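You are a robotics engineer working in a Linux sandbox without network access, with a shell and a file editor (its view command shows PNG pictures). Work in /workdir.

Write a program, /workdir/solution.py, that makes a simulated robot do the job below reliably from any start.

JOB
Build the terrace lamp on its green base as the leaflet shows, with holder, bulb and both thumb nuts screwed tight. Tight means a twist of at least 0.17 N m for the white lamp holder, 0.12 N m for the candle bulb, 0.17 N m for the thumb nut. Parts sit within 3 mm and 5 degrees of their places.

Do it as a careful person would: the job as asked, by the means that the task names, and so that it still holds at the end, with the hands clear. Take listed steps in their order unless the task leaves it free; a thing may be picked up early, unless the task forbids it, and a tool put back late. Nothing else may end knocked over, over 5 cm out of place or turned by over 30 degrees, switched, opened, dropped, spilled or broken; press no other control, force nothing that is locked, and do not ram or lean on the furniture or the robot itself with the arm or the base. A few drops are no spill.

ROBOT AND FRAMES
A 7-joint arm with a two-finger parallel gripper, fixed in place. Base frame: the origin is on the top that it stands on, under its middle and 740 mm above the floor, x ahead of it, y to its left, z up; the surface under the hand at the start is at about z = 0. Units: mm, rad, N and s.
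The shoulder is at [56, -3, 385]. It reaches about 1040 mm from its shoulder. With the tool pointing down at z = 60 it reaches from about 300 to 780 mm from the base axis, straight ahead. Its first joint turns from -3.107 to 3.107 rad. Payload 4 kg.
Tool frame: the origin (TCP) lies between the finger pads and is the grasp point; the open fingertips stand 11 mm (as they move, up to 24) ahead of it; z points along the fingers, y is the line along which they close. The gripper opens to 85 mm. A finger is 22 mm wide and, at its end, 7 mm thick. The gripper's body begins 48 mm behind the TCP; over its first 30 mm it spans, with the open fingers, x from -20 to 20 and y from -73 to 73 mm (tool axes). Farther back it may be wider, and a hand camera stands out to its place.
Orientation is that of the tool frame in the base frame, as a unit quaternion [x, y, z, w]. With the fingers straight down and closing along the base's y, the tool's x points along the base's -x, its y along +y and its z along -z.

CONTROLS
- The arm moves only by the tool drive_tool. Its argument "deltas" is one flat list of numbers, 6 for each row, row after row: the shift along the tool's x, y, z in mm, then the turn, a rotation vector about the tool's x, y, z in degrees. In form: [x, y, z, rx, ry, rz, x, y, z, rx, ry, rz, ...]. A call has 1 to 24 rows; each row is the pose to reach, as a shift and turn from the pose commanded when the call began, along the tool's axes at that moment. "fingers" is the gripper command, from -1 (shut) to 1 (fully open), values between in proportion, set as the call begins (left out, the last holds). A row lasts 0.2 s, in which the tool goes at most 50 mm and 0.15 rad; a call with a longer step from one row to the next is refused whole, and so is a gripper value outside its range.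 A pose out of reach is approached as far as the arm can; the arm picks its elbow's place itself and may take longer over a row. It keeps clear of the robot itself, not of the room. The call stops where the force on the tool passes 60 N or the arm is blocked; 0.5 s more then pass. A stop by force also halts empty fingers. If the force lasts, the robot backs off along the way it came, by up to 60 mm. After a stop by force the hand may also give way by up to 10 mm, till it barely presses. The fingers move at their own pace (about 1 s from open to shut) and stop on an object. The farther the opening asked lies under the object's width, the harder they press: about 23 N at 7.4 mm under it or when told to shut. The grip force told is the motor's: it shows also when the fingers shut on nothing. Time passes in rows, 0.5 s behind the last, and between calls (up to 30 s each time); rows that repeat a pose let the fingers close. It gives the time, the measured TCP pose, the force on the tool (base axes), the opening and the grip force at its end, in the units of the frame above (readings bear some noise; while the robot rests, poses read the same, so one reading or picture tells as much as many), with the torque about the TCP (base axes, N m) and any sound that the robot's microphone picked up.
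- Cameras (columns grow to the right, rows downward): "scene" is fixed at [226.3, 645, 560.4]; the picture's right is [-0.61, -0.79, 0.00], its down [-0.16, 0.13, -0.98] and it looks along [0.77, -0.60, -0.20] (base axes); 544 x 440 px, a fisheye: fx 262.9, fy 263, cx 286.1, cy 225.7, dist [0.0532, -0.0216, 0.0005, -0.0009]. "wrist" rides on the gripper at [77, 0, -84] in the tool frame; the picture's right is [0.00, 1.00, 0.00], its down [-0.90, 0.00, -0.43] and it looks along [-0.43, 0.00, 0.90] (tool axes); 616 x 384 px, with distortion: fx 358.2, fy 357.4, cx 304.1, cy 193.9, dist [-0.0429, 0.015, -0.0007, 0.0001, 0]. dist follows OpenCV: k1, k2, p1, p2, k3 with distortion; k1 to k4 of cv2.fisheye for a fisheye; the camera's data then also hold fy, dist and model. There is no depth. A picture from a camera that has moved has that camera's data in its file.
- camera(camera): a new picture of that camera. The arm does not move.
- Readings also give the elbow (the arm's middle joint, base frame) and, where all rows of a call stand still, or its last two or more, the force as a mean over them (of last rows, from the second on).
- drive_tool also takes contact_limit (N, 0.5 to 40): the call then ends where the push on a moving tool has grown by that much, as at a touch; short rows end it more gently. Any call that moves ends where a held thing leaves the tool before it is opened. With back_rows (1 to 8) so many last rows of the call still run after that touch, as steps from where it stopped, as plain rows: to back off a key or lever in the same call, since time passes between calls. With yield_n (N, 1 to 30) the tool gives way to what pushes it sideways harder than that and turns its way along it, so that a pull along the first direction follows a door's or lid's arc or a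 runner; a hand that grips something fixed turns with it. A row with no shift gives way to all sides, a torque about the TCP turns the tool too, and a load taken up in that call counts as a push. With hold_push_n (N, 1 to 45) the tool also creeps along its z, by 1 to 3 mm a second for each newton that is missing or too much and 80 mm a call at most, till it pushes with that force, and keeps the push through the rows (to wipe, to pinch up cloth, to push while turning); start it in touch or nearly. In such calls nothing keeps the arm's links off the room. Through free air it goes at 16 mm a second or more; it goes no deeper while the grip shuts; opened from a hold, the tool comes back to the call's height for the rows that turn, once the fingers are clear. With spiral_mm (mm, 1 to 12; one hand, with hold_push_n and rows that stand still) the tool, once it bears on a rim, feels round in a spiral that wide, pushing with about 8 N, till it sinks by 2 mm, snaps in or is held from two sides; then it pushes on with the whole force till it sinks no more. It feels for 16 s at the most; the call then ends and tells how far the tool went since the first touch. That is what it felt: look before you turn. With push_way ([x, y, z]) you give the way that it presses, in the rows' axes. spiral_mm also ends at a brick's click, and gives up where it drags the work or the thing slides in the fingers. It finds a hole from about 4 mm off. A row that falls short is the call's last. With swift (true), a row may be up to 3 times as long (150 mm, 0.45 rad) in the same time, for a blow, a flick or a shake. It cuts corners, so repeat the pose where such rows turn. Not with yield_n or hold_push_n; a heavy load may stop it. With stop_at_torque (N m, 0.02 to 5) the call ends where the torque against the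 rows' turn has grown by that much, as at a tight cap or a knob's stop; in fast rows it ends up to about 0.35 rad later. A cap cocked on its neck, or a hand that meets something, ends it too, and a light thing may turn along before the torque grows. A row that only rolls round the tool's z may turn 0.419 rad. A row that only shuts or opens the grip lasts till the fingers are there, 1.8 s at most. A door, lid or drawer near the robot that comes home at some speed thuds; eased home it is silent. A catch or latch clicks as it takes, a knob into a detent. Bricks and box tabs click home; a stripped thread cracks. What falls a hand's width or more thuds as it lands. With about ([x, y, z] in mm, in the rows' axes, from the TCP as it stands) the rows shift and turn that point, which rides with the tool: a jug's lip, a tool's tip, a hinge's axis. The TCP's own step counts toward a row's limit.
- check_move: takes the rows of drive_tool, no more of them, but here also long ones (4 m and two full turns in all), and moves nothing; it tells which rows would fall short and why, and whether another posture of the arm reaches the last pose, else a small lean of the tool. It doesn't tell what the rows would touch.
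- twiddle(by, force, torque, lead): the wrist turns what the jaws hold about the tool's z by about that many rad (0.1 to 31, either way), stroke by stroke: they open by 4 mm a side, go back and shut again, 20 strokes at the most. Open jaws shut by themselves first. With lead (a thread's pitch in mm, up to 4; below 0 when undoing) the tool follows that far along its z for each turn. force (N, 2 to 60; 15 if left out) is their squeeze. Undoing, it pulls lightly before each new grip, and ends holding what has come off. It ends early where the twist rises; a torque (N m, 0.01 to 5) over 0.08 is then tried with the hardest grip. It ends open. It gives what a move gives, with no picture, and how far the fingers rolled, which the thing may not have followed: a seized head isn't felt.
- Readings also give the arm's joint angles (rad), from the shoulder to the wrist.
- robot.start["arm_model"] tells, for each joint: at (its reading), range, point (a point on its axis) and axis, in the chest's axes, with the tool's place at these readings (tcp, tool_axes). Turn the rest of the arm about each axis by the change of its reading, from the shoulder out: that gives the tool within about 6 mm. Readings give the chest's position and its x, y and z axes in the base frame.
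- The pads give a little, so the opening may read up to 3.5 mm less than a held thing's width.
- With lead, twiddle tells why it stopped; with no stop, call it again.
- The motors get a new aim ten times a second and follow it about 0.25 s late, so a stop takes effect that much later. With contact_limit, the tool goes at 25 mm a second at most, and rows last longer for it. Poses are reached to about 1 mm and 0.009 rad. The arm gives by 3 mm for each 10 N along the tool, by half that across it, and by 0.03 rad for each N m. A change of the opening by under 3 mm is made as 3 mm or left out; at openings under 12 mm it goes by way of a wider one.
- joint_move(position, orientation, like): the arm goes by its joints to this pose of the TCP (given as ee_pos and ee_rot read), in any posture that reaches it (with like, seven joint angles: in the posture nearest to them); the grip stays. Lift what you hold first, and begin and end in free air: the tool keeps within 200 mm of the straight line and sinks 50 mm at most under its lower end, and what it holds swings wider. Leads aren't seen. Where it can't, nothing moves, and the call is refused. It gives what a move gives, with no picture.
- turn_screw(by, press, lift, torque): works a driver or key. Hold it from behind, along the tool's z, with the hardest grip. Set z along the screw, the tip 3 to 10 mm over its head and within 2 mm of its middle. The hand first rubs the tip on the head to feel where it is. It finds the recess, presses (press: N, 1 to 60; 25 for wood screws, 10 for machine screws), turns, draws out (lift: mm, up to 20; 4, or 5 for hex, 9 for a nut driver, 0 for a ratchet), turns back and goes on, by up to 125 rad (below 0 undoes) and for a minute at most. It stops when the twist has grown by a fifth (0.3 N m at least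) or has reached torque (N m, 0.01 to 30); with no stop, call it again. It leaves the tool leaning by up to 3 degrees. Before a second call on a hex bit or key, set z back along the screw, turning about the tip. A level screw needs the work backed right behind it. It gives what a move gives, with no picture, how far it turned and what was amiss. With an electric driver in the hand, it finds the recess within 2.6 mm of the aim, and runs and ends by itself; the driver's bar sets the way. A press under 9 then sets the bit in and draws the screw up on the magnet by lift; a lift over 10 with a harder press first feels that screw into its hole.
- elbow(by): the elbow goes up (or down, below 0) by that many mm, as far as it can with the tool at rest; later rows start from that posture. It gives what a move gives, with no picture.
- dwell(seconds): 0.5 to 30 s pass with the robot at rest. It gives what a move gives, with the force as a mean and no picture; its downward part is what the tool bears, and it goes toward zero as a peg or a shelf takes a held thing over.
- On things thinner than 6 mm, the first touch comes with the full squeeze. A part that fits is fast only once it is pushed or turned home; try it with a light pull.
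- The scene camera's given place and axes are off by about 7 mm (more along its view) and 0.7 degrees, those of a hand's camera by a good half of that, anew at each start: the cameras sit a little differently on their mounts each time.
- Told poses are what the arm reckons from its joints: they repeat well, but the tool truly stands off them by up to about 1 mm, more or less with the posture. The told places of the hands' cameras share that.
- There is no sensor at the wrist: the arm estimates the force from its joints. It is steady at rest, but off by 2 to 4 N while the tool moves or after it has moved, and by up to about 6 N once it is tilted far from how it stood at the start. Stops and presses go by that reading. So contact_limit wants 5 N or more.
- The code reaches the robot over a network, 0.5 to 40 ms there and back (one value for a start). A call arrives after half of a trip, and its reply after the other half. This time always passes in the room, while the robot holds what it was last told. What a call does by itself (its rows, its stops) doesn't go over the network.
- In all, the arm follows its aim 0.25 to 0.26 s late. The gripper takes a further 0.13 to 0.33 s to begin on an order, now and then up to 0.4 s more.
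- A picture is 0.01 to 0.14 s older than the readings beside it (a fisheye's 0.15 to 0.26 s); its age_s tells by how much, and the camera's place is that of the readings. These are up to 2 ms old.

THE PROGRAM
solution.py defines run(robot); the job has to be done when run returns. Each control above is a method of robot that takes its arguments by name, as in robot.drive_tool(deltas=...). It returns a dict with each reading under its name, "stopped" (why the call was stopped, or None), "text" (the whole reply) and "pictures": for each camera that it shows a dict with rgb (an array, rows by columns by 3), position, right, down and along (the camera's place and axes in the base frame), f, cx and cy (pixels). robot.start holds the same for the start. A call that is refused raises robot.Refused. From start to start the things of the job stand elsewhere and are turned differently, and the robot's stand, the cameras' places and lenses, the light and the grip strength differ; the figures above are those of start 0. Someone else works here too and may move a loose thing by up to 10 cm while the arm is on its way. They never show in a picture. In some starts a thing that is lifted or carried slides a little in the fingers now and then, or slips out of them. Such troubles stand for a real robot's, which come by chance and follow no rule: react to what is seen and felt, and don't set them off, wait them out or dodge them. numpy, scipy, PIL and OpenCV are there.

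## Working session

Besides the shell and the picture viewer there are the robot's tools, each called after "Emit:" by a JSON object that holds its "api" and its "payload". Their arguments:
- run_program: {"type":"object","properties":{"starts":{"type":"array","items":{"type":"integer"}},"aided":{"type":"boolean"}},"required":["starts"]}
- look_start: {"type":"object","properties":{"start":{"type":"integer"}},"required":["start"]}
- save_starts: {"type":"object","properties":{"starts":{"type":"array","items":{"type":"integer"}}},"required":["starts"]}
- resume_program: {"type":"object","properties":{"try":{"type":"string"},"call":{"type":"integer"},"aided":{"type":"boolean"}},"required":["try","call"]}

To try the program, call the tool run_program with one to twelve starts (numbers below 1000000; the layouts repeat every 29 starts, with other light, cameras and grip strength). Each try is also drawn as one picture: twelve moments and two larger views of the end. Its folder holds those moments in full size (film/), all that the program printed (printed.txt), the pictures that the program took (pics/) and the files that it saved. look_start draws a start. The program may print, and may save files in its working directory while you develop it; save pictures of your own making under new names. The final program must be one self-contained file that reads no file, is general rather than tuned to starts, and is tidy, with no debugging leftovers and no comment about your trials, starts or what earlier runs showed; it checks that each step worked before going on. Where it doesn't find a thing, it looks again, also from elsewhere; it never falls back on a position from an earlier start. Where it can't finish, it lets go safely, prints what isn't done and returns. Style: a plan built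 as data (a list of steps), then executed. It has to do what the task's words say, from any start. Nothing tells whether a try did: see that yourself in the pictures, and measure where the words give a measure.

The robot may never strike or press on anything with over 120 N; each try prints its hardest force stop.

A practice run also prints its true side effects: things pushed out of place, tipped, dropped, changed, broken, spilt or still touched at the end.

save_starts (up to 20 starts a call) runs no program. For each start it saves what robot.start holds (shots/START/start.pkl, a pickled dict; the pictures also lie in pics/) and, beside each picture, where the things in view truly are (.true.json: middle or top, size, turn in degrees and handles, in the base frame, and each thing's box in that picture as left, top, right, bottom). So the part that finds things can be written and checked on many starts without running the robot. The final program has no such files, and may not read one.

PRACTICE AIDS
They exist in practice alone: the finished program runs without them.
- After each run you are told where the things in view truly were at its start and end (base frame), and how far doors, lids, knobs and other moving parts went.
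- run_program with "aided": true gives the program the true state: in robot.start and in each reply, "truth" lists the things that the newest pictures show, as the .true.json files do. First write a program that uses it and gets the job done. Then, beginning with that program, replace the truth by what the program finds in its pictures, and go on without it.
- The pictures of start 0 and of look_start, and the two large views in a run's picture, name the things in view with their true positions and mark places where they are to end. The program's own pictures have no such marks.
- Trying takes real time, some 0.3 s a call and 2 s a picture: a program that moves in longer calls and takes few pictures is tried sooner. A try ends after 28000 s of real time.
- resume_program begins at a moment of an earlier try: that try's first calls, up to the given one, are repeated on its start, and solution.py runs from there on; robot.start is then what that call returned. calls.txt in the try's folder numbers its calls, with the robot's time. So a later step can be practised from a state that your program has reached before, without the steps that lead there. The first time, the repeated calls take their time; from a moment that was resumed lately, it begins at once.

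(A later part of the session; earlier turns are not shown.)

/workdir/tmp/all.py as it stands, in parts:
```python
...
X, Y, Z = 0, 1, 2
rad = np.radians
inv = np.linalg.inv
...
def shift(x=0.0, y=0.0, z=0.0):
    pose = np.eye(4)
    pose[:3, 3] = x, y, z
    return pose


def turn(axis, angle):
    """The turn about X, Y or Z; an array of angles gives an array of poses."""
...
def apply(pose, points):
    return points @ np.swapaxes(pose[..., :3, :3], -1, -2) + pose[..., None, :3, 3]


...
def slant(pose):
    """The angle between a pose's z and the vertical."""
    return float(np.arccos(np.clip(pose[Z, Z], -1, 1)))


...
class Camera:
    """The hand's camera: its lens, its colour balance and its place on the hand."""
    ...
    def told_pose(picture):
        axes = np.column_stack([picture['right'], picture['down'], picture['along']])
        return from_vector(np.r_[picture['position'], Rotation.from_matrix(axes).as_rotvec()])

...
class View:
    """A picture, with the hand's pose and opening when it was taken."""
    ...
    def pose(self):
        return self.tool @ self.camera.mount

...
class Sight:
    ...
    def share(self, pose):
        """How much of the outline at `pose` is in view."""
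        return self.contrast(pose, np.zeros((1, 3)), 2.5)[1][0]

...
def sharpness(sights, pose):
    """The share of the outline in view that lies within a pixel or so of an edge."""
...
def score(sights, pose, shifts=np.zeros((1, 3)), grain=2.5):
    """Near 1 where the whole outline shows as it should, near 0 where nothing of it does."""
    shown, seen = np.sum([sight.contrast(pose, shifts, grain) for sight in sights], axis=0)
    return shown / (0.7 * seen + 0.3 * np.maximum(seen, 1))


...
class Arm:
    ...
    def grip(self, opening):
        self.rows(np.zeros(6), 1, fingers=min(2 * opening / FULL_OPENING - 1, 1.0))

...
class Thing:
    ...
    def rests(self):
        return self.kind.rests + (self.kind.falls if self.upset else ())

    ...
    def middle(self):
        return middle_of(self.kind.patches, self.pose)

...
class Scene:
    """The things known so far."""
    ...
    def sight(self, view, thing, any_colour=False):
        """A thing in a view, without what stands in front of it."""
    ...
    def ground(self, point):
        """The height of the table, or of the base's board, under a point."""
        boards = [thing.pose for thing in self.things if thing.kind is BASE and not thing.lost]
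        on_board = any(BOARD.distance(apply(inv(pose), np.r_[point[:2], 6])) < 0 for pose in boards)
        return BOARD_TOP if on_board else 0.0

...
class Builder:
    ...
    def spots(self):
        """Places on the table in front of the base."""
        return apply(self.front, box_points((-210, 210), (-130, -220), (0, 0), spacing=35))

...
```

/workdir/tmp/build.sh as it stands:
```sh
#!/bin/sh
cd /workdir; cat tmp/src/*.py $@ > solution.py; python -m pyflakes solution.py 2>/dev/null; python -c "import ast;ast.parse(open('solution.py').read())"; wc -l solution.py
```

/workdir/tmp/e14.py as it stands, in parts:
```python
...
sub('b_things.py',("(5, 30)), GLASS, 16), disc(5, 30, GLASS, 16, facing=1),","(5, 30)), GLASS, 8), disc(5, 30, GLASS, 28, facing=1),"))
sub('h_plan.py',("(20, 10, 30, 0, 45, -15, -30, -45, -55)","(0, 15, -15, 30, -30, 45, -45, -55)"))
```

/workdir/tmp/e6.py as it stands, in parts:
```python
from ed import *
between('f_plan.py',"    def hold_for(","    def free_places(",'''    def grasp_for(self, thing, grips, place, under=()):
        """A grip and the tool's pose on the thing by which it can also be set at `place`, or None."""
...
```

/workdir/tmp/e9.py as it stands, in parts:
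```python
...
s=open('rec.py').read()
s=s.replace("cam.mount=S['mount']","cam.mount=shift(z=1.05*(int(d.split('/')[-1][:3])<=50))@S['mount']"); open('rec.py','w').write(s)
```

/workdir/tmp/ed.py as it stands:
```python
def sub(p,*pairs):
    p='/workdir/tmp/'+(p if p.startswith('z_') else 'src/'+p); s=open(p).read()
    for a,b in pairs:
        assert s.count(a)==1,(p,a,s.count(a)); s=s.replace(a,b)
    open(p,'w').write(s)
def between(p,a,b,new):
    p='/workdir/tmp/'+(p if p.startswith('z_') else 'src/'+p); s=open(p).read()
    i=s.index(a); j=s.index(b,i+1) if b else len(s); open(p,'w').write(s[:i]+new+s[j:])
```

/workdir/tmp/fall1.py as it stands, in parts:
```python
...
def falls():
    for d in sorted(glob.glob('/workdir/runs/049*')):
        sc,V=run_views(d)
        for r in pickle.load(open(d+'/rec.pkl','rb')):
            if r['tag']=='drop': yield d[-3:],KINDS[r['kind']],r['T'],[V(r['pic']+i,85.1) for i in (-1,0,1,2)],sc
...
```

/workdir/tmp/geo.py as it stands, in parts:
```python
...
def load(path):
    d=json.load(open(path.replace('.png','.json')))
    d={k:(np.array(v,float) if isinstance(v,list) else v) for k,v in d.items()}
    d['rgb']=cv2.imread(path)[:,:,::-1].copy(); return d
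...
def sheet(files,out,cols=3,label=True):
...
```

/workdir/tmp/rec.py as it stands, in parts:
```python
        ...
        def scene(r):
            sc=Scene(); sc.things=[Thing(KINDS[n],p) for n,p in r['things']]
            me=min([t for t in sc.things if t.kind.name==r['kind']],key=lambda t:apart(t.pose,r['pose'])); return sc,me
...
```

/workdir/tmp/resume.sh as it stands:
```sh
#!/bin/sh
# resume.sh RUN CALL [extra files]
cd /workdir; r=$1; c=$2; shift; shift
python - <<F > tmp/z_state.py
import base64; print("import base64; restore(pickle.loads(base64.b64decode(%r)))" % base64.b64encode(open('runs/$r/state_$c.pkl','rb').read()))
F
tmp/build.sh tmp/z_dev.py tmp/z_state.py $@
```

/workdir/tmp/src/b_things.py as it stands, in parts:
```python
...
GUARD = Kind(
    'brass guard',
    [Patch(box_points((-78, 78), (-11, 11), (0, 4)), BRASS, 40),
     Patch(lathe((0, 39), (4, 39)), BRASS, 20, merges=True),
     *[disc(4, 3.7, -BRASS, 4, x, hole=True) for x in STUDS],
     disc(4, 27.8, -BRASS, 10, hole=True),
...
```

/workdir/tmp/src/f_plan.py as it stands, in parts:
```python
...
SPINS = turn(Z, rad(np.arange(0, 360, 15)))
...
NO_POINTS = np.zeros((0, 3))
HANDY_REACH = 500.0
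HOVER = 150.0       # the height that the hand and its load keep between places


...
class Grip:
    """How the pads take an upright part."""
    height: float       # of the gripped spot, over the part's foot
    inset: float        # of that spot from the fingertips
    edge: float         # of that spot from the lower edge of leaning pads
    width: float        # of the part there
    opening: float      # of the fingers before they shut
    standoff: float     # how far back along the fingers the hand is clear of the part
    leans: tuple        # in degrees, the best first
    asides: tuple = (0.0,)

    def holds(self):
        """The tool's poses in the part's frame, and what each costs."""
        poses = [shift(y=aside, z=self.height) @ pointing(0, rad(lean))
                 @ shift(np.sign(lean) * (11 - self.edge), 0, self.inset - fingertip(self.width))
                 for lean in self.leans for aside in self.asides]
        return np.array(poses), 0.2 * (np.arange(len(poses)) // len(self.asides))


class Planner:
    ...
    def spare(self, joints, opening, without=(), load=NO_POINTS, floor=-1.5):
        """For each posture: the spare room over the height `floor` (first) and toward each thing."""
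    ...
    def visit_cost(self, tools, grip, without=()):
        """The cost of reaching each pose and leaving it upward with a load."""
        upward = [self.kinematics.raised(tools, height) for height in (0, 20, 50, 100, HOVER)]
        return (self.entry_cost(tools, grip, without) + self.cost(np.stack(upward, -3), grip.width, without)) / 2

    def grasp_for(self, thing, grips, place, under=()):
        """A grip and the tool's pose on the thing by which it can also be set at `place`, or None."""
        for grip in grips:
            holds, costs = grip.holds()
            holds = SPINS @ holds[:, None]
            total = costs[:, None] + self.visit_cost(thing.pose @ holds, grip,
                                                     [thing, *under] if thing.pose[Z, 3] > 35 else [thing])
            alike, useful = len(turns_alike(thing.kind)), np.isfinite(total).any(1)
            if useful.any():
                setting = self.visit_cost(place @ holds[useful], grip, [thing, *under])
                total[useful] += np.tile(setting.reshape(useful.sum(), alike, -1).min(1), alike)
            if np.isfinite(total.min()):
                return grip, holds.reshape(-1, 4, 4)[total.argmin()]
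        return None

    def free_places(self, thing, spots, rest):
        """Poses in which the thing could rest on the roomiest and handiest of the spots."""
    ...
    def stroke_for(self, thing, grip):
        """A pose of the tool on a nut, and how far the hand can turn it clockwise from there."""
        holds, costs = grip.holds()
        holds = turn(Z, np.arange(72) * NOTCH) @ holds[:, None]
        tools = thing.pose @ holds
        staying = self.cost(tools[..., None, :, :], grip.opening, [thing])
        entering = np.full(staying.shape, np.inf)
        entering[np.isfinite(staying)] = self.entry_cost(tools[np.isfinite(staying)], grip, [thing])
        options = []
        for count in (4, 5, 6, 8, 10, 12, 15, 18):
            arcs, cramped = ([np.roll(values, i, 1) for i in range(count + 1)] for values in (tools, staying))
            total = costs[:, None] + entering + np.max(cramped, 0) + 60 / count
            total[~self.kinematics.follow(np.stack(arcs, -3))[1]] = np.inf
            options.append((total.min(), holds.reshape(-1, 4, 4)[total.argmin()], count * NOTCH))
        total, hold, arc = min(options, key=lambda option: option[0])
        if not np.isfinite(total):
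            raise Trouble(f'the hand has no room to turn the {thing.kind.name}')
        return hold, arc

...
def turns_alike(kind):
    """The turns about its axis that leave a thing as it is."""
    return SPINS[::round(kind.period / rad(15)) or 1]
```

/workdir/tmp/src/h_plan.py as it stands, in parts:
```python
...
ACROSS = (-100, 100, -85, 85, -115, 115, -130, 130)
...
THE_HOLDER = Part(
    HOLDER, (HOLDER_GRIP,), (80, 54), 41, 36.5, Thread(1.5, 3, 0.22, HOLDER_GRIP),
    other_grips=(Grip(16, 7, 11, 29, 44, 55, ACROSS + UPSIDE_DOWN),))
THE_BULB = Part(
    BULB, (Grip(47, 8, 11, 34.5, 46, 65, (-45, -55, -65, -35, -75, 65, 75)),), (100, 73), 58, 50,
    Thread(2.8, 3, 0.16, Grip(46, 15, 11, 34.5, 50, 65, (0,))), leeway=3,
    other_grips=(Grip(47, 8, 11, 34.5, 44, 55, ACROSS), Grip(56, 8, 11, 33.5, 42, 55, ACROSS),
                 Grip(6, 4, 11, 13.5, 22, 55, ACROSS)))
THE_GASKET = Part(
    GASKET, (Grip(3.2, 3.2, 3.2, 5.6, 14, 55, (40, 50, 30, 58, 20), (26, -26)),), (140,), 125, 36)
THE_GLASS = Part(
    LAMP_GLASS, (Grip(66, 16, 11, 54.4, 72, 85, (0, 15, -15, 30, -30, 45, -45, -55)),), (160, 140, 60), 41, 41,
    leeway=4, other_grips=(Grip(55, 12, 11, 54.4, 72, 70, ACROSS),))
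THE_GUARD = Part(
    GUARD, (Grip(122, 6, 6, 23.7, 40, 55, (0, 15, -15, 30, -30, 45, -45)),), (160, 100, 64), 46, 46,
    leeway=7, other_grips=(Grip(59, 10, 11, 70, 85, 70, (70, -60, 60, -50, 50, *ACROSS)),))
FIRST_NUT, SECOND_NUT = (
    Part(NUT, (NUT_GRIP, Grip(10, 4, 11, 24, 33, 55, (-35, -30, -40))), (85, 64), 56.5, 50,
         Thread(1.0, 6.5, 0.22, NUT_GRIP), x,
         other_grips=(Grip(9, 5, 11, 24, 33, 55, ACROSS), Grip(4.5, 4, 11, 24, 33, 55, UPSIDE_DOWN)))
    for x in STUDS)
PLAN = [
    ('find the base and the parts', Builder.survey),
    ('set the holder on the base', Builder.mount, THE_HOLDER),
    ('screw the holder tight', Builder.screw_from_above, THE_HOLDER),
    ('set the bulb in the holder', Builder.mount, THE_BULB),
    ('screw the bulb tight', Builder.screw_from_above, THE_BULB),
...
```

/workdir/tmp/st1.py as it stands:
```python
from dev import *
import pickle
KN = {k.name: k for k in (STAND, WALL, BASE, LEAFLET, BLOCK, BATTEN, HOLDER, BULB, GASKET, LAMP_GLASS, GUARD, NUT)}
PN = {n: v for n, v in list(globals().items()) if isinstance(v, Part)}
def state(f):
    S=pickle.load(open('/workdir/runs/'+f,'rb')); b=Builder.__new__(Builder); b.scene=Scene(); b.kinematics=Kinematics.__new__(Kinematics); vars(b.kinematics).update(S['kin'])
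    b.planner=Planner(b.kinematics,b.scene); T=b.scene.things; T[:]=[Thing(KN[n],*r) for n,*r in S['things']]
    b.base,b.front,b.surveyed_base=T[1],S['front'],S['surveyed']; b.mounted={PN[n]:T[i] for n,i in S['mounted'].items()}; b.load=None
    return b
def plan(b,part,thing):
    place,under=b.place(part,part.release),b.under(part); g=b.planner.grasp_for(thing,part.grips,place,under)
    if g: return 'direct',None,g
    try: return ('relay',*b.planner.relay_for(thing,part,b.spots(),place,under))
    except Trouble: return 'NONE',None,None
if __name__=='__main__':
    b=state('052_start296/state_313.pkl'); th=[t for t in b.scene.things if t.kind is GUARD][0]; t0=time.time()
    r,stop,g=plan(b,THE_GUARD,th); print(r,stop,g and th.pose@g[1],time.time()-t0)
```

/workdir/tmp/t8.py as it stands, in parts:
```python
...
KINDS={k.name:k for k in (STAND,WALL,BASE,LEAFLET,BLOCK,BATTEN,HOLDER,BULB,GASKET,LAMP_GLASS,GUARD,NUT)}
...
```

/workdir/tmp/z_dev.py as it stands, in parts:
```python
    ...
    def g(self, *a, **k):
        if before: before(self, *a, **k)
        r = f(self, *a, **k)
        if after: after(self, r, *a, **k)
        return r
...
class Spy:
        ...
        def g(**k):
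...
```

```bash
cd /workdir; head -50 runs/055_start296/log.txt | cut -c1-200
```

```text
== put the guard over the glass and the studs c1 t677.3 cpu0
   examined upset brass guard 119 err [ 0.4 -0.1  0.2] tilt 119 p3
  reach brass guard [667.8 435.1  46.2] lean -22 q [ 0.3  1.6  0.   0.3 -0.9  1.3 -0.2] c11
   reached err [-0.2  1.2  0.2] tilt 119
   load p6 c23 w69.9 [-0.2 -0.4 -0.5] [ 0.5  0.4 -0.7] at [202.  103.   70.5] 118.9 err [ 0.1  1.5 -0.2] tilt 119
   load p7 c31 w69.6 [ 0.   1.5 -0.5] [-1.2  0.4  6.8] at [-247.4 -187.2  184.7] 93.3 err [ 1.  -1.8 -5. ] tilt 90
   LAID 95 c38
   examined upset brass guard 95 err [-0.1  0.5 -0.1] tilt 94 p11
  reach brass guard [565.9 -81.1  39.7] lean -25 q [-0.1  1.2  0.   1.   0.1  1.3  0. ] c47
   reached err [-1.1  0.3 -0.1] tilt 94
   load p14 c59 w70.5 [0.  0.2 0.1] [-0.  -0.2  0.2] at [-242.9 -183.7   38.1] 94.5 err [-0.4 -0.4 -1.9] tilt 94
   load p15 c67 w70.5 [0.2 1.1 0.2] [-0.1 -0.1  0.3] at [-208.6 -219.7  150.7] 1.3 err [1.  1.1 0.2] tilt 1
   [68] drive_tool stop: stopped in row 3: the held thing left the tool; the commanded pose is    [3.2, 3.8, 1.4] 
   TROUBLE stopped in row 3: the held thing left the tool; the commande c68 p15 w46.5 ['take', 'lay_down', 'move', 'expect_no']
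== put the guard over the glass and the studs c77 t876.8 cpu90
   examined upset brass guard 95 err [ 0.6  0.3 -0.1] tilt 94 p19
  reach brass guard [506.7 -60.5  39.2] lean -35 q [-0.   1.2  0.   1.1  0.2  1.4  0.3] c86
   reached err [-1.2 -0.4 -0.1] tilt 94
   load p22 c99 w69.9 [-0.1  1.  -0.5] [0.4 0.4 0.8] at [-285.  -146.    37.7] 93.4 err [-1.9 -0.4 -0.1] tilt 94
   [103] joint_move stop: the held thing left the tool; the commanded pose is now the measured o   [2.7, -0.1, -2.1] 
   TROUBLE the held thing left the tool; the commanded pose is now the  c103 p22 w59.1 ['lay_down', 'carry_over', 'travel', 'expect_no']
== put the guard over the glass and the studs c111 t973.7 cpu122
   examined upset brass guard 95 err [ 0.2 -0.3 -0.1] tilt 94 p26
  reach brass guard [519.1  42.4  37.1] lean 49 q [ 0.4  1.3  0.   1.1  0.5  1.4 -2.6] c120
   reached err [-1.1 -1.8 -0.1] tilt 94
   load p29 c135 w23.7 [ 0.5 -1.  -0.1] [-1.3 -0.9  1.8] at [-272.5 -166.    37.4] 94.1 err [-1.  -3.  -1.1] tilt 94
   load p30 c142 w23.1 [ 0.1  0.1 -0.1] [ 6.9 -0.5  6.9] at [  0.2  -0.7 150.4] 0.3 err [-21.2  12.3 -14. ] tilt 29
   load p31 c146 w23.1 [ 0.1  0.1 -0.1] [ 7.  -0.3  6.8] at [  1.1  -0.2 160.3] 0.5 err [-21.2  12.5 -13.2] tilt 29
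   [148] drive_tool stop: stopped in row 6: the force on the tool changed by as much as was aske   [1.7, 0.4, -3.1] 
   load p32 c150 w23.1 [-0.  -0.5 -0. ] [ 4.7 -0.   6.6] at [  1.3  -2.3 129.2] 0.8 err [-26.3  14.9 -16.3] tilt 37
   load p33 c153 w23.1 [ 0.  -0.4 -0. ] [ 4.8 -0.1  6.5] at [ -1.2   0.2 160.4] 0.4 err [-26.6  14.8 -15.1] tilt 36
   load p34 c157 w23.1 [-0.2  0.2  0.2] [12.7  0.6 12.7] at [ 0.1  0.7 90.8] 1.0 err [-26.7  15.1 -25.7] tilt 36
   [159] drive_tool stop: stopped in row 4: the force on the tool changed by as much as was aske   [2.7, 0.3, -3.1] 
   load p35 c161 w23.1 [0. 0. 0.] [13.   0.  13.1] at [ 0.4 -0.8 85.8] 0.4 err [-28.5  16.5 -28.7] tilt 40
   load p36 c164 w23.1 [-0.2  0.4 -0.1] [14.6  0.2 13.9] at [-1.2  0.3 98.3] 0.3 err [-29.7  15.7 -30.2] tilt 40
   load p37 c168 w23.1 [-0.  -0.2  0. ] [10.5  0.1 11.2] at [ 0.8 -1.9 69.7] 0.6 err [-32.6  17.9 -29.8] tilt 47
   [170] drive_tool stop: stopped in row 8: the force on the tool changed by as much as was aske   [1.7, 1.7, -4.1] 
   load p38 c172 w23.1 [ 0.1 -0.5  0.1] [ 4.1 -0.1  5.9] at [-0.  -0.8 68.2] 0.2 err [-37.7  20.9 -28.3] tilt 56
   load p39 c175 w23.1 [ 0.2  0.5 -0.4] [ 1.  -0.9 -0.9] at [-1.5  1.5 71.3] 1.1 err [-39.   21.2 -21.2] tilt 56
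   [177] drive_tool stop: stopped in row 12: the force on the tool changed by as much as was ask   [3.6, -1.6, -0.4] 
   load p40 c179 w23.1 [ 0.1  0.3 -0.3] [ 0.5 -0.7 -0.4] at [-0.2 -2.2 56.1] 0.5 err [-37.9  21.  -21.4] tilt 56
   load p41 c182 w23.1 [-0.1  0.5 -0.2] [ 0.8 -0.2 -0.8] at [ 0.5  2.4 63.7] 0.5 err [-38.2  21.7 -20.8] tilt 55
   [184] drive_tool stop: stopped in row 15: the force on the tool changed by as much as was ask   [3.3, 0.4, -2.9] 
   load p42 c186 w23.1 [-0.1  0.5 -0.2] [ 0.9 -0.2 -0.7] at [ 0.3 -3.6 54.8] 0.4 err [-37.5  21.3 -21.7] tilt 56
   load p43 c189 w23.1 [ 0.1  0.5 -0.4] [ 0.8 -0.7 -0.7] at [-0.9  1.9 63.9] 0.7 err [-38.2  20.9 -20.6] tilt 54
   [191] drive_tool stop: stopped in row 12: the force on the tool changed by as much as was ask   [2.3, -1.0, 0.5] 
   load p44 c193 w23.1 [ 0.   0.3 -0.3] [ 0.7 -0.5 -0.5] at [-0.4 -0.9 57. ] 0.4 err [-37.9  20.6 -21.4] tilt 55
   load p45 c196 w23.1 [ 0.5 -0.8 -0.3] [-1.3 -1.3  1.4] at [ 1.  -1.1 63.6] 1.0 err [-36.4  20.  -20.9] tilt 55
   [198] drive_tool stop: stopped in row 12: the force on the tool changed by as much as was ask   [4.0, -1.4, -0.3] 
   load p46 c200 w23.1 [ 1.3 -3.1 -0.9] [-4.5 -3.4  5.2] at [-1.4 -7.9 56.3] 2.8 err [-35.1  18.4 -20.3] tilt 54
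```

```bash
cd /workdir; tail -n +51 runs/055_start296/log.txt | grep -v "load p" | head -40 | cut -c1-200; cd tmp; python - <<'E'
import glob,cv2,geo
fs=sorted(glob.glob('/workdir/runs/055_start296/pics/*wrist.png')); print(len(fs))
geo.sheet([cv2.resize(cv2.imread(fs[i-1]),None,fx=.75,fy=.75,interpolation=cv2.INTER_AREA) for i in (6,7,14,15,22,29,30,40)],'/workdir/tmp/a.png',4)
E
```

```text
   [205] drive_tool stop: stopped in row 15: the force on the tool changed by as much as was ask   [3.0, -0.3, -0.2] 
   [212] drive_tool stop: stopped in row 16: the force on the tool changed by as much as was ask   [4.6, -1.7, -1.0] 
   [219] drive_tool stop: stopped in row 12: the force on the tool changed by as much as was ask   [3.5, 0.6, 0.1] 
   TROUBLE the brass guard does not go down to its place c224 p53 w23.1 ['mount', 'lower']
== put the guard over the glass and the studs c226 t1136.1 cpu141
   LAID 0 c236
   examined upset brass guard 95 err [-0.  -0.5 -0.1] tilt 94 p58
  reach brass guard [586.7  18.9  36.9] lean -48 q [0.4 1.5 0.  0.8 0.6 1.6 0.3] c245
   reached err [-1.6 -2.2 -0.1] tilt 94
   [274] drive_tool stop: stopped in row 8: the force on the tool changed by as much as was aske   [1.9, -0.5, 1.9] 
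   [278] drive_tool stop: stopped in row 4: the force on the tool changed by as much as was aske   [0.9, -1.1, 1.4] 
   [285] drive_tool stop: stopped in row 3: the force on the tool changed by as much as was aske   [0.1, -0.5, -0.6] 
   [292] drive_tool stop: stopped in row 3: the force on the tool changed by as much as was aske   [0.4, -1.1, 1.5] 
   [299] drive_tool stop: stopped in row 3: the force on the tool changed by as much as was aske   [0.5, -0.2, 1.0] 
   [306] drive_tool stop: stopped in row 3: the force on the tool changed by as much as was aske   [2.1, -0.8, -0.9] 
   [313] drive_tool stop: stopped in row 3: the force on the tool changed by as much as was aske   [-0.8, -0.2, 0.7] 
   [320] drive_tool stop: stopped in row 3: the force on the tool changed by as much as was aske   [0.6, 0.0, 0.3] 
   [327] drive_tool stop: stopped in row 3: the force on the tool changed by as much as was aske   [0.5, -1.6, -1.0] 
   TROUBLE the brass guard does not go down to its place c332 p80 w24.0 ['mount', 'lower']
== put the guard over the glass and the studs c334 t1280.0 cpu165
   [343] drive_tool stop: stopped in row 21: the force on the tool changed by as much as was ask   [3.1, 2.8, -1.0] 
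   LAID 0 c348
   examined upset brass guard 0 err [ 0.4 -0.2 -0.5] tilt 0 p85
  reach brass guard [695.4  -9.2 140. ] lean 0 q [-0.   1.   0.   1.   0.   1.1  0.6] c361
   reached err [ 0.5 -0.2 -0.5] tilt 0
   [394] drive_tool stop: stopped in row 24: the force on the tool changed by as much as was ask   [2.4, -1.3, -2.2] 
   inspect p94 [-0.2 -0.   0.1 -0.1 -0.1] 0.68 0.49 [([544.0, 219.0, 110.0], 0)]
== set the first thumb nut on its stud c401 t1394.5 cpu179
  reach thumb nut [446.7  55.1  29.2] lean -20 q [0.2 1.  0.  1.7 0.  0.8 0.1] c401
   reached err [0.9 0.2 0. ] tilt 0
   [430] drive_tool stop: stopped in row 13: the force on the tool changed by as much as was ask   [2.0, -0.6, -0.2] 
   inspect p102 [-0.2  0.2  0.2  0.1 -0.3] 0.66 1.0 [([498.0, 173.0, 63.0], 0)]
== screw the first thumb nut tight c437 t1441.5 cpu182
  reach thumb nut [498.  166.7  78.3] lean 35 q [-0.   0.9  0.   1.9  1.9 -0.6 -0.5] c437
   reached err [ 1.  -0.1 -6. ] tilt 0
   inspect p105 [-0.1  0.2  2.3  0.  -0.1] 0.68 1.0 [([498.0, 173.0, 57.0], 0)]
== set the second thumb nut on its stud c603 t1686.5 cpu183
  reach thumb nut [554.5 369.7  29.2] lean -20 q [0.8 1.3 0.  0.9 0.3 1.2 0.9] c603
   reached err [ 0.5 -0.6  0. ] tilt 0
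   inspect p113 [ 0.1  0.   0.2 -0.1  0.2] 0.76 1.0 [([591.0, 266.0, 63.0], 0)]
117
```

View /workdir/tmp/a.png

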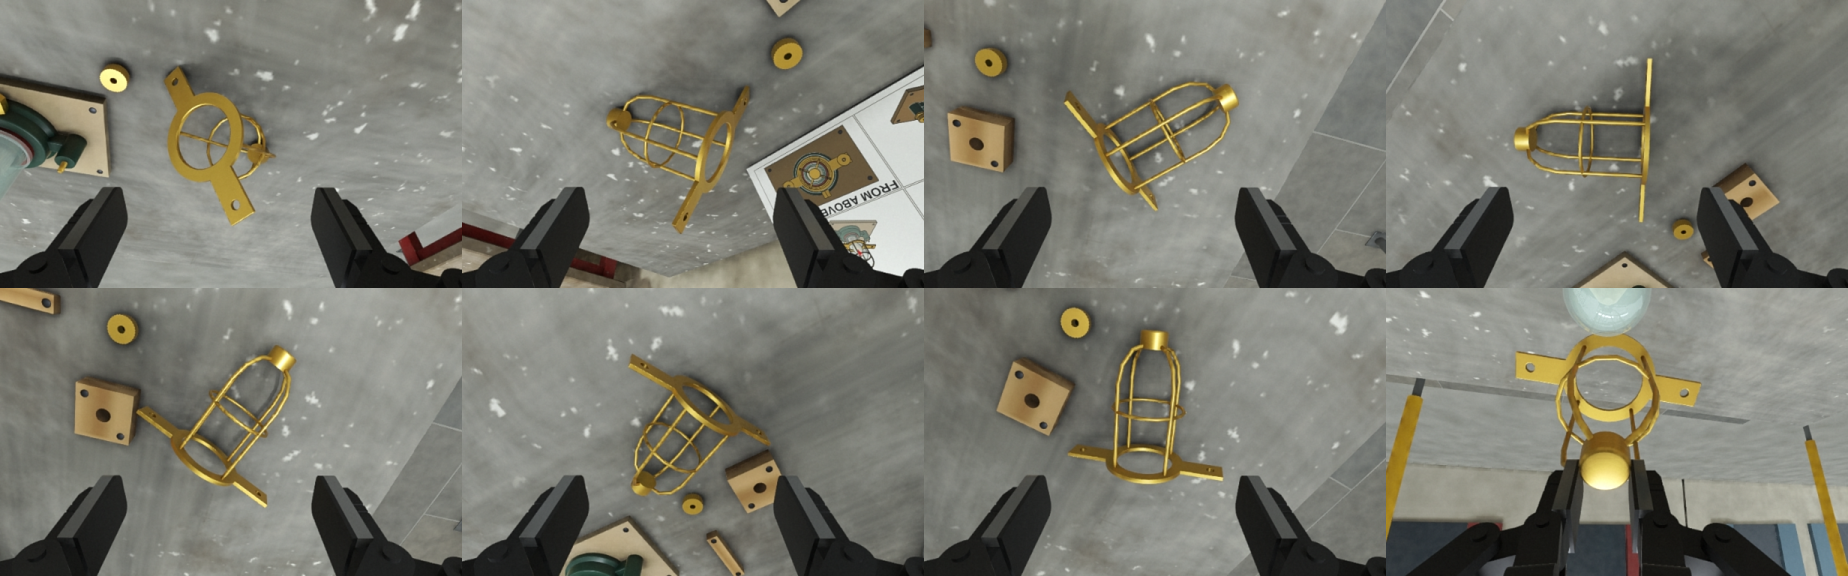

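```bash
cd /workdir/tmp; cat > trk17.py <<'E'
import pickle, numpy as np
np.set_printoptions(precision=2,suppress=True,linewidth=200)
D=pickle.load(open('trk15_bulb_nut_gasket.pkl','rb'))+pickle.load(open('trk15_glass_guard_holder.pkl','rb'))
H=np.r_[0,[0.04]*9,[0.2]*3]; K={}
for n,k,M,E in D:
    i=np.argmax(M-H); K.setdefault(k,[]).append((round(float(M[i]),2),n,round(float(np.hypot(*E[i][:2])),1)))
for k,v in K.items(): v.sort(); print(k,len(v),'median',v[len(v)//2][0],v[:9])
E
python trk17.py; cat > trk18.py <<'E'
from rec import *
d='/workdir/runs/055_start296'; fs=sorted(glob.glob(d+'/pics/*wrist.png')); R=pickle.load(open(d+'/rec.pkl','rb'))
S=pickle.load(open('/workdir/runs/052_start296/state_313.pkl','rb')); cam=Camera.__new__(Camera); vars(cam).update(S['camera'])
P=[geo.load(f) for f in fs]; T=[Camera.told_pose(p)@inv(cam.told_mount) for p in P]
for r in R:
    if r['tag']!='load' or r['kind']!=GUARD.name: continue
    i=int(np.argmin([np.abs(t-r['tool']).sum() for t in T]))
    if np.abs(T[i]-r['tool']).sum()>0.01: continue
    v=View(cam,P[i],r['opening']); sc=Scene(); sc.things=[Thing(KINDS[n],p) for n,p in r['things']]; me=[t for t in sc.things if t.kind is GUARD][0]; s=sc.sight(v,me,True)
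    t=[t for t in r['truth'] if t['name']==GUARD.name]
    print(r['pic'],t and t[0]['tilt'],round(np.degrees(slant(r['pose']))),'%.2f %.2f %.2f'%(score([s],r['pose'],grain=.5)[0],sharpness([s],r['pose']),s.share(r['pose'])),end=' | ')
E
python trk18.py
```

```text
bulb 74 median 0.93 [(0.62, '48225p34', 13.4), (0.63, '48209p31', 5.7), (0.69, '48225p35', 13.0), (0.69, '51294p31', 1.0), (0.71, '51210p39', 0.7), (0.72, '48209p30', 5.9), (0.73, '48209p29', 4.8), (0.73, '51290p31', 0.8), (0.76, '51294p30', 0.9)]
gasket 47 median 1.16 [(1.04, '51291p43', 0.7), (1.08, '48208p43', 1.6), (1.1, '51221p51', 0.8), (1.12, '48208p41', 0.5), (1.12, '50231p51', 0.9), (1.13, '48209p44', 0.6), (1.13, '50221p74', 0.8), (1.13, '50231p50', 0.4), (1.13, '51210p58', 0.6)]
nut 121 median 1.13 [(0.87, '50209p77', 2.0), (0.87, '50231p77', 0.8), (0.9, '51295p76', 1.3), (0.91, '50209p76', 2.0), (0.94, '48206p79', 1.3), (0.94, '50231p76', 2.0), (0.97, '48208p69', 1.1), (0.98, '48208p68', 0.7), (0.98, '51295p77', 0.9)]
holder 90 median 0.87 [(0.54, '50231p15', 0.8), (0.62, '50231p16', 0.8), (0.65, '48221p15', 0.1), (0.7, '50209p16', 1.3), (0.7, '51290p16', 1.1), (0.71, '50221p15', 0.4), (0.71, '50221p38', 1.1), (0.72, '50209p15', 1.4), (0.72, '50225p15', 0.7)]
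glass 76 median 0.88 [(0.56, '50231p58', 4.8), (0.57, '50221p79', 4.3), (0.57, '50221p81', 3.6), (0.58, '50231p56', 4.6), (0.58, '51210p65', 1.3), (0.58, '51221p58', 4.0), (0.59, '50221p80', 4.2), (0.6, '50231p57', 4.9), (0.63, '51221p57', 3.3)]
guard 79 median 1.14 [(0.88, '48206p63', 6.0), (0.92, '50231p68', 1.0), (0.98, '51294p61', 1.1), (0.99, '51210p82', 0.9), (0.99, '51225p61', 0.9), (1.0, '51210p83', 0.8), (1.05, '48209p61', 0.5), (1.06, '50225p60', 1.1), (1.06, '50231p67', 1.1)]
6 119 119 0.55 0.47 0.42 | 7 90 93 0.51 0.43 0.44 | 14 94 94 0.48 0.34 0.51 | 15 1 1 0.70 0.63 0.51 | 22 94 93 0.70 0.61 0.56 | 29 94 94 0.56 0.47 0.44 | 30 29 0 0.28 0.19 0.48 | 31 29 1 0.28 0.19 0.48 | 32 37 1 0.29 0.20 0.49 | 33 36 0 0.27 0.18 0.49 | 34 36 1 0.30 0.14 0.39 | 35 40 0 0.32 0.17 0.40 | 36 40 0 0.32 0.16 0.36 | 37 47 1 0.23 0.19 0.45 | 38 56 0 0.23 0.21 0.44 | 39 56 1 0.24 0.22 0.42 | 40 56 1 0.26 0.23 0.31 | 41 55 1 0.23 0.17 0.43 | 42 56 0 0.27 0.24 0.31 | 43 54 1 0.23 0.18 0.43 | 44 55 0 0.26 0.23 0.35 | 45 55 1 0.24 0.22 0.47 | 46 54 3 0.43 0.41 0.37 | 47 51 3 0.24 0.17 0.44 | 48 54 0 0.27 0.26 0.32 | 49 54 1 0.25 0.17 0.44 | 50 54 0 0.25 0.24 0.32 | 51 54 0 0.22 0.18 0.44 | 52 55 1 0.28 0.22 0.35 | 53 53 0 0.23 0.17 0.44 | 54 46 0 0.22 0.17 0.47 | 61 94 95 0.52 0.45 0.30 | 62 37 1 0.35 0.33 0.33 | 63 36 4 0.40 0.34 0.31 | 64 32 5 0.28 0.37 0.17 | 65 35 0 0.30 0.43 0.15 | 66 35 0 0.31 0.44 0.20 | 67 35 0 0.32 0.50 0.17 | 68 35 0 0.31 0.46 0.20 | 69 35 0 0.31 0.50 0.15 | 70 34 0 0.32 0.46 0.15 | 71 35 1 0.32 0.40 0.17 | 72 35 0 0.32 0.44 0.20 | 73 36 0 0.32 0.49 0.12 | 74 35 1 0.32 0.48 0.20 | 75 35 0 0.32 0.46 0.20 | 76 35 0 0.30 0.39 0.21 | 77 35 1 0.28 0.40 0.14 | 78 34 0 0.32 0.50 0.19 | 79 34 1 0.31 0.54 0.19 | 80 35 0 0.33 0.44 0.21 | 81 32 2 0.34 0.38 0.30 | 88 0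 0 0.90 0.68 0.85 | 89 0 0 0.91 0.70 0.86 | 90 1 0 0.91 0.70 0.86 | 91 0 0 0.82 0.74 0.67 | 92 0 0 0.80 0.78 0.66 | 93 0 0 0.71 0.77 0.55 | 
```

```bash
cd /workdir/tmp; python - <<'E'
from ed import *
sub('h_plan.py',("""    leeway=7, other_grips=(Grip(59, 10, 11, 70, 85, 70, (70, -60, 60, -50, 50, *ACROSS)),))""",
"""    leeway=7, other_grips=(Grip(28, -15, 11, 50.5, 66, 55, (60, 70, -60, 50, -50, 80), square=True),
                           Grip(82, -15, 11, 50.5, 66, 55, (-100, 100, -90, 90, -115, 115), square=True)))"""))
sub('f_plan.py',("""    asides: tuple = (0.0,)
""","""    asides: tuple = (0.0,)
    square: bool = False    # it fits from four sides only
"""),
("""            holds = SPINS @ holds[:, None]
            total = costs[:, None] + self.visit_cost(thing.pose @ holds, grip,
                                                     [thing, *under] if thing.pose[Z, 3] > 35 else [thing])
""","""            holds = SPINS[::6 if grip.square else 1] @ holds[:, None]
            tools, passed = thing.pose @ holds, [thing, *under] if thing.pose[Z, 3] > 35 else [thing]
            total = costs[:, None] + self.visit_cost(tools, grip, passed)
            total[np.linalg.norm(tools[..., :2, 3] - thing.middle[:2], axis=-1) > LEVER] = np.inf
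"""),
("""            alike, useful = len(turns_alike(thing.kind)), np.isfinite(total).any(1)""","""            alike, useful = len(turns_alike(thing.kind)), np.isfinite(total).any(1)"""),
("""HANDY_REACH = 500.0
""","""HANDY_REACH = 500.0
LEVER = 70.0        # a thing that is taken farther than that from its middle swings in the fingers
"""))
E
sed -n '/def grasp_for/,/return None/p' src/f_plan.py; cat > st4.py <<'E'
from st1 import *
b=state('052_start296/state_313.pkl'); th=[t for t in b.scene.things if t.kind is GUARD][0]
for i in range(4):
    t0=time.time(); r,stop,g=plan(b,THE_GUARD,th); print(r,stop is not None and (stop[:3,3],round(np.degrees(slant(stop)))),g and (g[0].height,(th.pose@g[1])[2,:3],round(np.degrees(np.arccos(-g[1][2,2])))),round(time.time()-t0))
    if r!='relay': break
    th.pose=stop
E
python st4.py
```

```text
    def grasp_for(self, thing, grips, place, under=()):
        """A grip and the tool's pose on the thing by which it can also be set at `place`, or None."""
        for grip in grips:
            holds, costs = grip.holds()
            holds = SPINS[::6 if grip.square else 1] @ holds[:, None]
            tools, passed = thing.pose @ holds, [thing, *under] if thing.pose[Z, 3] > 35 else [thing]
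            total = costs[:, None] + self.visit_cost(tools, grip, passed)
            total[np.linalg.norm(tools[..., :2, 3] - thing.middle[:2], axis=-1) > LEVER] = np.inf
            alike, useful = len(turns_alike(thing.kind)), np.isfinite(total).any(1)
            if useful.any():
                setting = self.visit_cost(place @ holds[useful], grip, [thing, *under])
                total[useful] += np.tile(setting.reshape(useful.sum(), alike, -1).min(1), alike)
            if np.isfinite(total.min()):
                return grip, holds.reshape(-1, 4, 4)[total.argmin()]
        return None
NONE False None 10
```

```bash
cd /workdir/tmp; python - <<'E'
from ed import *
sub('f_plan.py',("""            tools, passed = thing.pose @ holds, [thing, *under] if thing.pose[Z, 3] > 35 else [thing]
            total = costs[:, None] + self.visit_cost(tools, grip, passed)
""","""            tools = thing.pose @ holds
            total = costs[:, None] + self.visit_cost(tools, grip, [thing, *under] if on_axis else [thing])
"""),("""        for grip in grips:
            holds, costs = grip.holds()
            holds = SPINS[::6""","""        on_axis = np.linalg.norm((thing.pose - place)[:2, 3]) < 25
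        for grip in grips:
            holds, costs = grip.holds()
            holds = SPINS[::6"""))
E
cat > st2.py <<'E'
from st1 import *
b=state('052_start296/state_313.pkl'); th=[t for t in b.scene.things if t.kind is GUARD][0]; P=b.planner
stops=P.free_places(th,b.spots(),np.eye(4))
for h,lean in [(28,l) for l in (-50,-60,-70,-80,50,60,70,80,90)]+[(82,l) for l in (-70,-80,-90,-100,-115,-130,70,80,90,100,115,130)]:
    g=Grip(h,-15,11,50.5,66,55,(lean,)); H=SPINS[::6]@g.holds()[0][0]; T=th.pose@H
    c=P.visit_cost(T,g,[th]); s=np.array([P.visit_cost(st@H,g,[th]) for st in stops[:8]])
    print(h,lean,np.nonzero(np.isfinite(c))[0]*90,np.linalg.norm(T[:,:2,3]-th.middle[:2],axis=-1).round(),np.isfinite(s).sum(1))
E
python st2.py
```

```text
28 -50 [] [ 5. 29. 27. 31.] [2 2 2 2 2 2 2 2]
28 -60 [] [ 8. 31. 24. 33.] [0 0 0 0 0 0 0 0]
28 -70 [] [14. 33. 21. 34.] [0 0 0 0 0 0 0 0]
28 -80 [] [19. 35. 17. 35.] [0 0 0 0 0 0 0 0]
28 50 [] [27. 31.  5. 29.] [2 2 2 2 2 2 2 2]
28 60 [] [24. 33.  8. 31.] [1 2 1 2 1 2 1 2]
28 70 [] [21. 34. 14. 33.] [1 2 1 2 1 2 1 2]
28 80 [] [17. 35. 19. 35.] [0 0 0 0 0 0 0 0]
28 90 [] [12. 35. 25. 37.] [0 0 0 0 0 0 0 0]
82 -70 [] [36. 58. 67. 63.] [1 2 1 2 1 2 1 2]
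82 -80 [] [30. 55. 63. 60.] [0 0 0 0 0 0 0 0]
82 -90 [] [24. 51. 58. 56.] [0 0 0 0 0 0 0 0]
82 -100 [] [19. 47. 52. 51.] [0 0 0 0 0 0 0 0]
82 -115 [] [13. 40. 43. 44.] [0 0 0 0 0 0 0 0]
82 -130 [] [ 9. 32. 34. 35.] [0 0 0 0 0 0 0 0]
82 70 [] [67. 63. 36. 58.] [1 2 1 2 1 2 1 2]
82 80 [] [63. 60. 30. 55.] [0 2 0 2 0 2 0 2]
82 90 [] [58. 56. 24. 51.] [0 2 0 2 0 2 0 2]
82 100 [] [52. 51. 19. 47.] [0 0 0 0 0 0 0 0]
82 115 [] [43. 44. 13. 40.] [0 0 0 0 0 0 0 0]
82 130 [] [34. 35.  9. 32.] [0 0 0 0 0 0 0 0]
```

```bash
cd /workdir/tmp; python - <<'E'
from ed import *
sub('h_plan.py',("""(60, 70, -60, 50, -50, 80), square=True),
                           Grip(82, -15, 11, 50.5, 66, 55, (-100, 100, -90, 90, -115, 115), square=True)))""",
"""(60, 70, 50, -50), spins=(0, 90, 180, 270)),
                           Grip(78, -15, 11, 50.5, 66, 55, (80, 90, -100, 100, -115, 115), spins=(0, 90, 180, 270)),
                           Grip(55, 9, 11, 70, 84, 70, (70, -60, 60, *ACROSS), spins=(45, 135, 225, 315))))"""))
sub('f_plan.py',("""    square: bool = False    # it fits from four sides only
""","""    spins: tuple = tuple(range(0, 360, 15))     # the sides from which it fits
"""),("SPINS[::6 if grip.square else 1] @ holds[:, None]","turn(Z, rad(grip.spins)) @ holds[:, None]"))
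E
python st4.py; cat > plan3.py <<'E'
from st1 import *
rng=np.random.default_rng(int(sys.argv[1])); FS=[]
parts=dict(holder=(THE_HOLDER,'set the holder'),bulb=(THE_BULB,'set the bulb'),gasket=(THE_GASKET,'lay the'),glass=(THE_GLASS,'stand the'),guard=(THE_GUARD,'put the guard'),nut=(FIRST_NUT,'set the first'))
ALL=[(f[14:],pickle.load(open(f,'rb'))['text']) for f in glob.glob('/workdir/runs/05[12]*/state_*.pkl')+glob.glob('/workdir/runs/048*/state_*.pkl')]
for name in sys.argv[3:]:
  part,text=parts[name]; FS=[f for f,t in ALL if t.startswith(text)]
  for rest in part.kind.falls[::2 if name=='guard' else 1] or part.kind.rests[:1]:
    res=[]; t0=time.time()
    for _ in range(int(sys.argv[2])):
        b=state(rng.choice(FS)); sc=b.scene; th=[t for t in sc.things if t.loose and t.kind is part.kind][0]; th.lost=False; home=th.middle
        while True:
            c=home+(b.base.middle-home)*rng.uniform(0,1)+rng.normal(0,50,3); th.pose=shift(c[0],c[1],sc.ground(c))@turn(Z,rng.uniform(0,6.3))@rest
            if sc.spare(apply(th.pose,th.kind.hull)[None]+[0,0,1.5],0,[th]).min()>0: break
        r=''
        for i in range(4):
            k,stop,g=plan(b,part,th)
            if k=='direct': r+='D'; break
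            if k=='NONE': r+='X(%d,%d)'%(sc.spare(apply(th.pose,th.kind.hull)[None]+[0,0,15],0,[th]).min(),np.hypot(*th.middle[:2])); break
            th.pose=stop; r+='rl'[slant(stop)>1]+str(g[0].height)
        res.append(r)
    print(name,round(np.degrees(slant(rest))),' '.join(res),round(time.time()-t0),flush=True)
E
export OMP_NUM_THREADS=1; timeout 550 python plan3.py 1 10 guard > o1.txt 2>&1 & timeout 550 python plan3.py 2 10 guard > o2.txt 2>&1; wait; cat o1.txt o2.txt
```

```text
relay (array([502.41, -84.67,  39.  ]), 95) (55, array([-0.13, -0.5 , -0.86]), 115) 12
relay (array([552.24, -84.67,  -0.01]), 0) (28, array([-0.56, -0.19, -0.81]), 60) 3
direct False (122, array([ 0.,  0., -1.]), 0) 1
guard 95 r55D r28D r28D r28D r55D l78r28D r28D r28D r28D r28D 48
guard 119 r28D l55r28D r28D l55r28D r28D r28D r28D r28D r28D r28D 69
guard 95 l55r28D r28D r78D r28D r28D r28D r28D r28D r28D l78r28D 65
guard 119 r28D l55r28D r28D r28D l55r28D l78r78D l55r28D r55D r28D r28D 94
```

```bash
cd /workdir; cat > tmp/z_cut.py <<'E'
del PLAN[1:]
E
tmp/resume.sh 052_start296 301 tmp/z_cut.py
```

```text
1712 solution.py
```

Emit:
{"api": "resume_program", "payload": {"try": "052_start296", "call": 301, "aided": true}}

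```text
start 296: the program ran to its end; ended at 934 s after 126 calls; force stops 0; side effects: none; picture: runs/056_start296/film.png
truly, at the start (base frame, mm): red gasket middle [375.0, 134.0, 15.0], turned -45.0 degrees; lamp glass middle [698.0, 206.0, 56.0], turned -113.0 degrees; brass guard middle [747.0, 435.0, 64.0], turned -49.0 degrees; white lamp holder middle [347.0, 201.0, 16.0], turned 29.0 degrees; candle bulb middle [641.0, 42.0, 18.0], turned -70.0 degrees; thumb nut middle [446.0, 55.0, 7.0], turned -22.0 degrees; thumb nut middle [554.0, 369.0, 7.0], turned 138.0 degrees
truly, at the end (base frame, mm): red gasket middle [544.0, 219.0, 39.0], turned -150.0 degrees; lamp glass middle [544.0, 219.0, 97.0], turned -96.0 degrees; brass guard middle [544.0, 218.0, 110.0], turned -135.0 degrees; white lamp holder middle [544.0, 219.0, 52.0], turned -7.0 degrees; candle bulb middle [544.0, 219.0, 92.0], turned -54.0 degrees; thumb nut middle [446.0, 55.0, 7.0], turned -22.0 degrees; thumb nut middle [554.0, 369.0, 7.0], turned 138.0 degrees; leaflet middle [349.0, 452.0, 133.0], turned 47.0 degrees
The lamp is built.
```

```bash
cd /workdir; head -50 runs/056_start296/log.txt | cut -c1-200
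```

```text
== put the guard over the glass and the studs c1 t677.3 cpu0
   examined upset brass guard 119 err [ 0.4 -0.1  0.2] tilt 119 p3
  reach brass guard [663.3 435.6  50.2] lean -8 q [ 0.4  1.3  0.   0.8 -0.6  0.9 -0.2] c11
   reached err [-0.   0.9  0.2] tilt 119
   load p6 c23 w70.8 [-0.4 -0.5 -0.5] [-0.2  0.3 -0.4] at [202.1 103.2  70.5] 119.0 err [-0.   1.3 -0.3] tilt 119
   load p7 c31 w70.8 [-0.1  0.1 -0.1] [ 0.   0.1 -0.1] at [-245.2 -186.1  191.3] 94.2 err [ 0.7 -1.3 -0.3] tilt 94
   [33] drive_tool stop: stopped in row 3: the force on the tool changed by as much as was aske   [2.1, -0.1, 0.6] 
   LAID 95 c38
   examined upset brass guard 95 err [-0.2  0.3 -0.1] tilt 94 p11
  reach brass guard [ 546.  -100.2   68.6] lean -24 q [-0.2  1.2  0.   1.1 -0.   1.4  0.4] c48
   reached err [-0.6  0.6 -0.1] tilt 94
   load p14 c60 w51.3 [ 0.2 -0.3 -0.1] [-0.5 -0.1 -0. ] at [-254.9 -194.2   38.8] 94.8 err [ 0.2  0.3 -0.5] tilt 94
   load p15 c67 w51.3 [ 1.4 -0.8 -0.6] [-0.3 -0.6 -0.2] at [-209.1 -219.4  150.5] 0.7 err [ 0.1 -0.   1. ] tilt 1
   LAID 0 c74
   examined upset brass guard 0 err [ 1.   0.4 -0.5] tilt 0 p19
  reach brass guard [553.  -84.6 140. ] lean 0 q [-0.2  0.8  0.   1.7  0.   0.7 -0.1] c86
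   reached err [ 1.1  0.3 -0.5] tilt 0
   load p22 c98 w23.7 [ 0.2 -0.4  0.3] [-1.  -0.5  0. ] at [-209.6 -220.8   -0.2] 0.5 err [ 1.6  0.2 -0.7] tilt 0
   load p23 c105 w23.7 [-0.  -0.   0.1] [-0.  0. -0.] at [  1.6   0.  159.8] 0.4 err [ 0.6  0.2 -0.6] tilt 1
   load p24 c109 w23.7 [-0.  -0.   0.1] [-0.  0. -0.] at [  0.8  -0.3 160.1] 0.2 err [ 0.4  0.7 -0.4] tilt 1
   load p25 c113 w23.7 [ 0.  -0.1  0.2] [-0.3 -0.   0. ] at [-0.1  0.2 99.9] 0.1 err [ 0.5  0.4 -0.6] tilt 0
   load p26 c117 w23.7 [ 0.  -0.3  0.2] [-0.6 -0.  -0. ] at [ 0.1 -0.1 64.6] 0.2 err [1.1 0.2 0.1] tilt 0
   [119] drive_tool stop: stopped in row 24: the force on the tool changed by as much as was ask   [1.4, -1.8, 1.2] 
   load p27 c121 w23.7 [ 0.1 -0.7  0.2] [-1.7 -0.1  0.1] at [-1.   0.1 46.1] 0.4 err [ 0.6  0.  -0.4] tilt 0
   inspect p28 [-0.7  0.1  0.6  0.2  0.3] 0.86 0.38 [([544.0, 218.0, 110.0], 0)]
```

```bash
cd /workdir; cp -r tmp/src tmp/src_bak5; sed -i "s/NDROP = 3; DROP_WHEN = .*/NDROP = 4; DROP_WHEN = ['rise', 'way', 'way', 'above', 'above', 'low']/" tmp/z_drop.py; tmp/build.sh tmp/z_dev.py tmp/z_drop.py
```

```text
1731 solution.py
```

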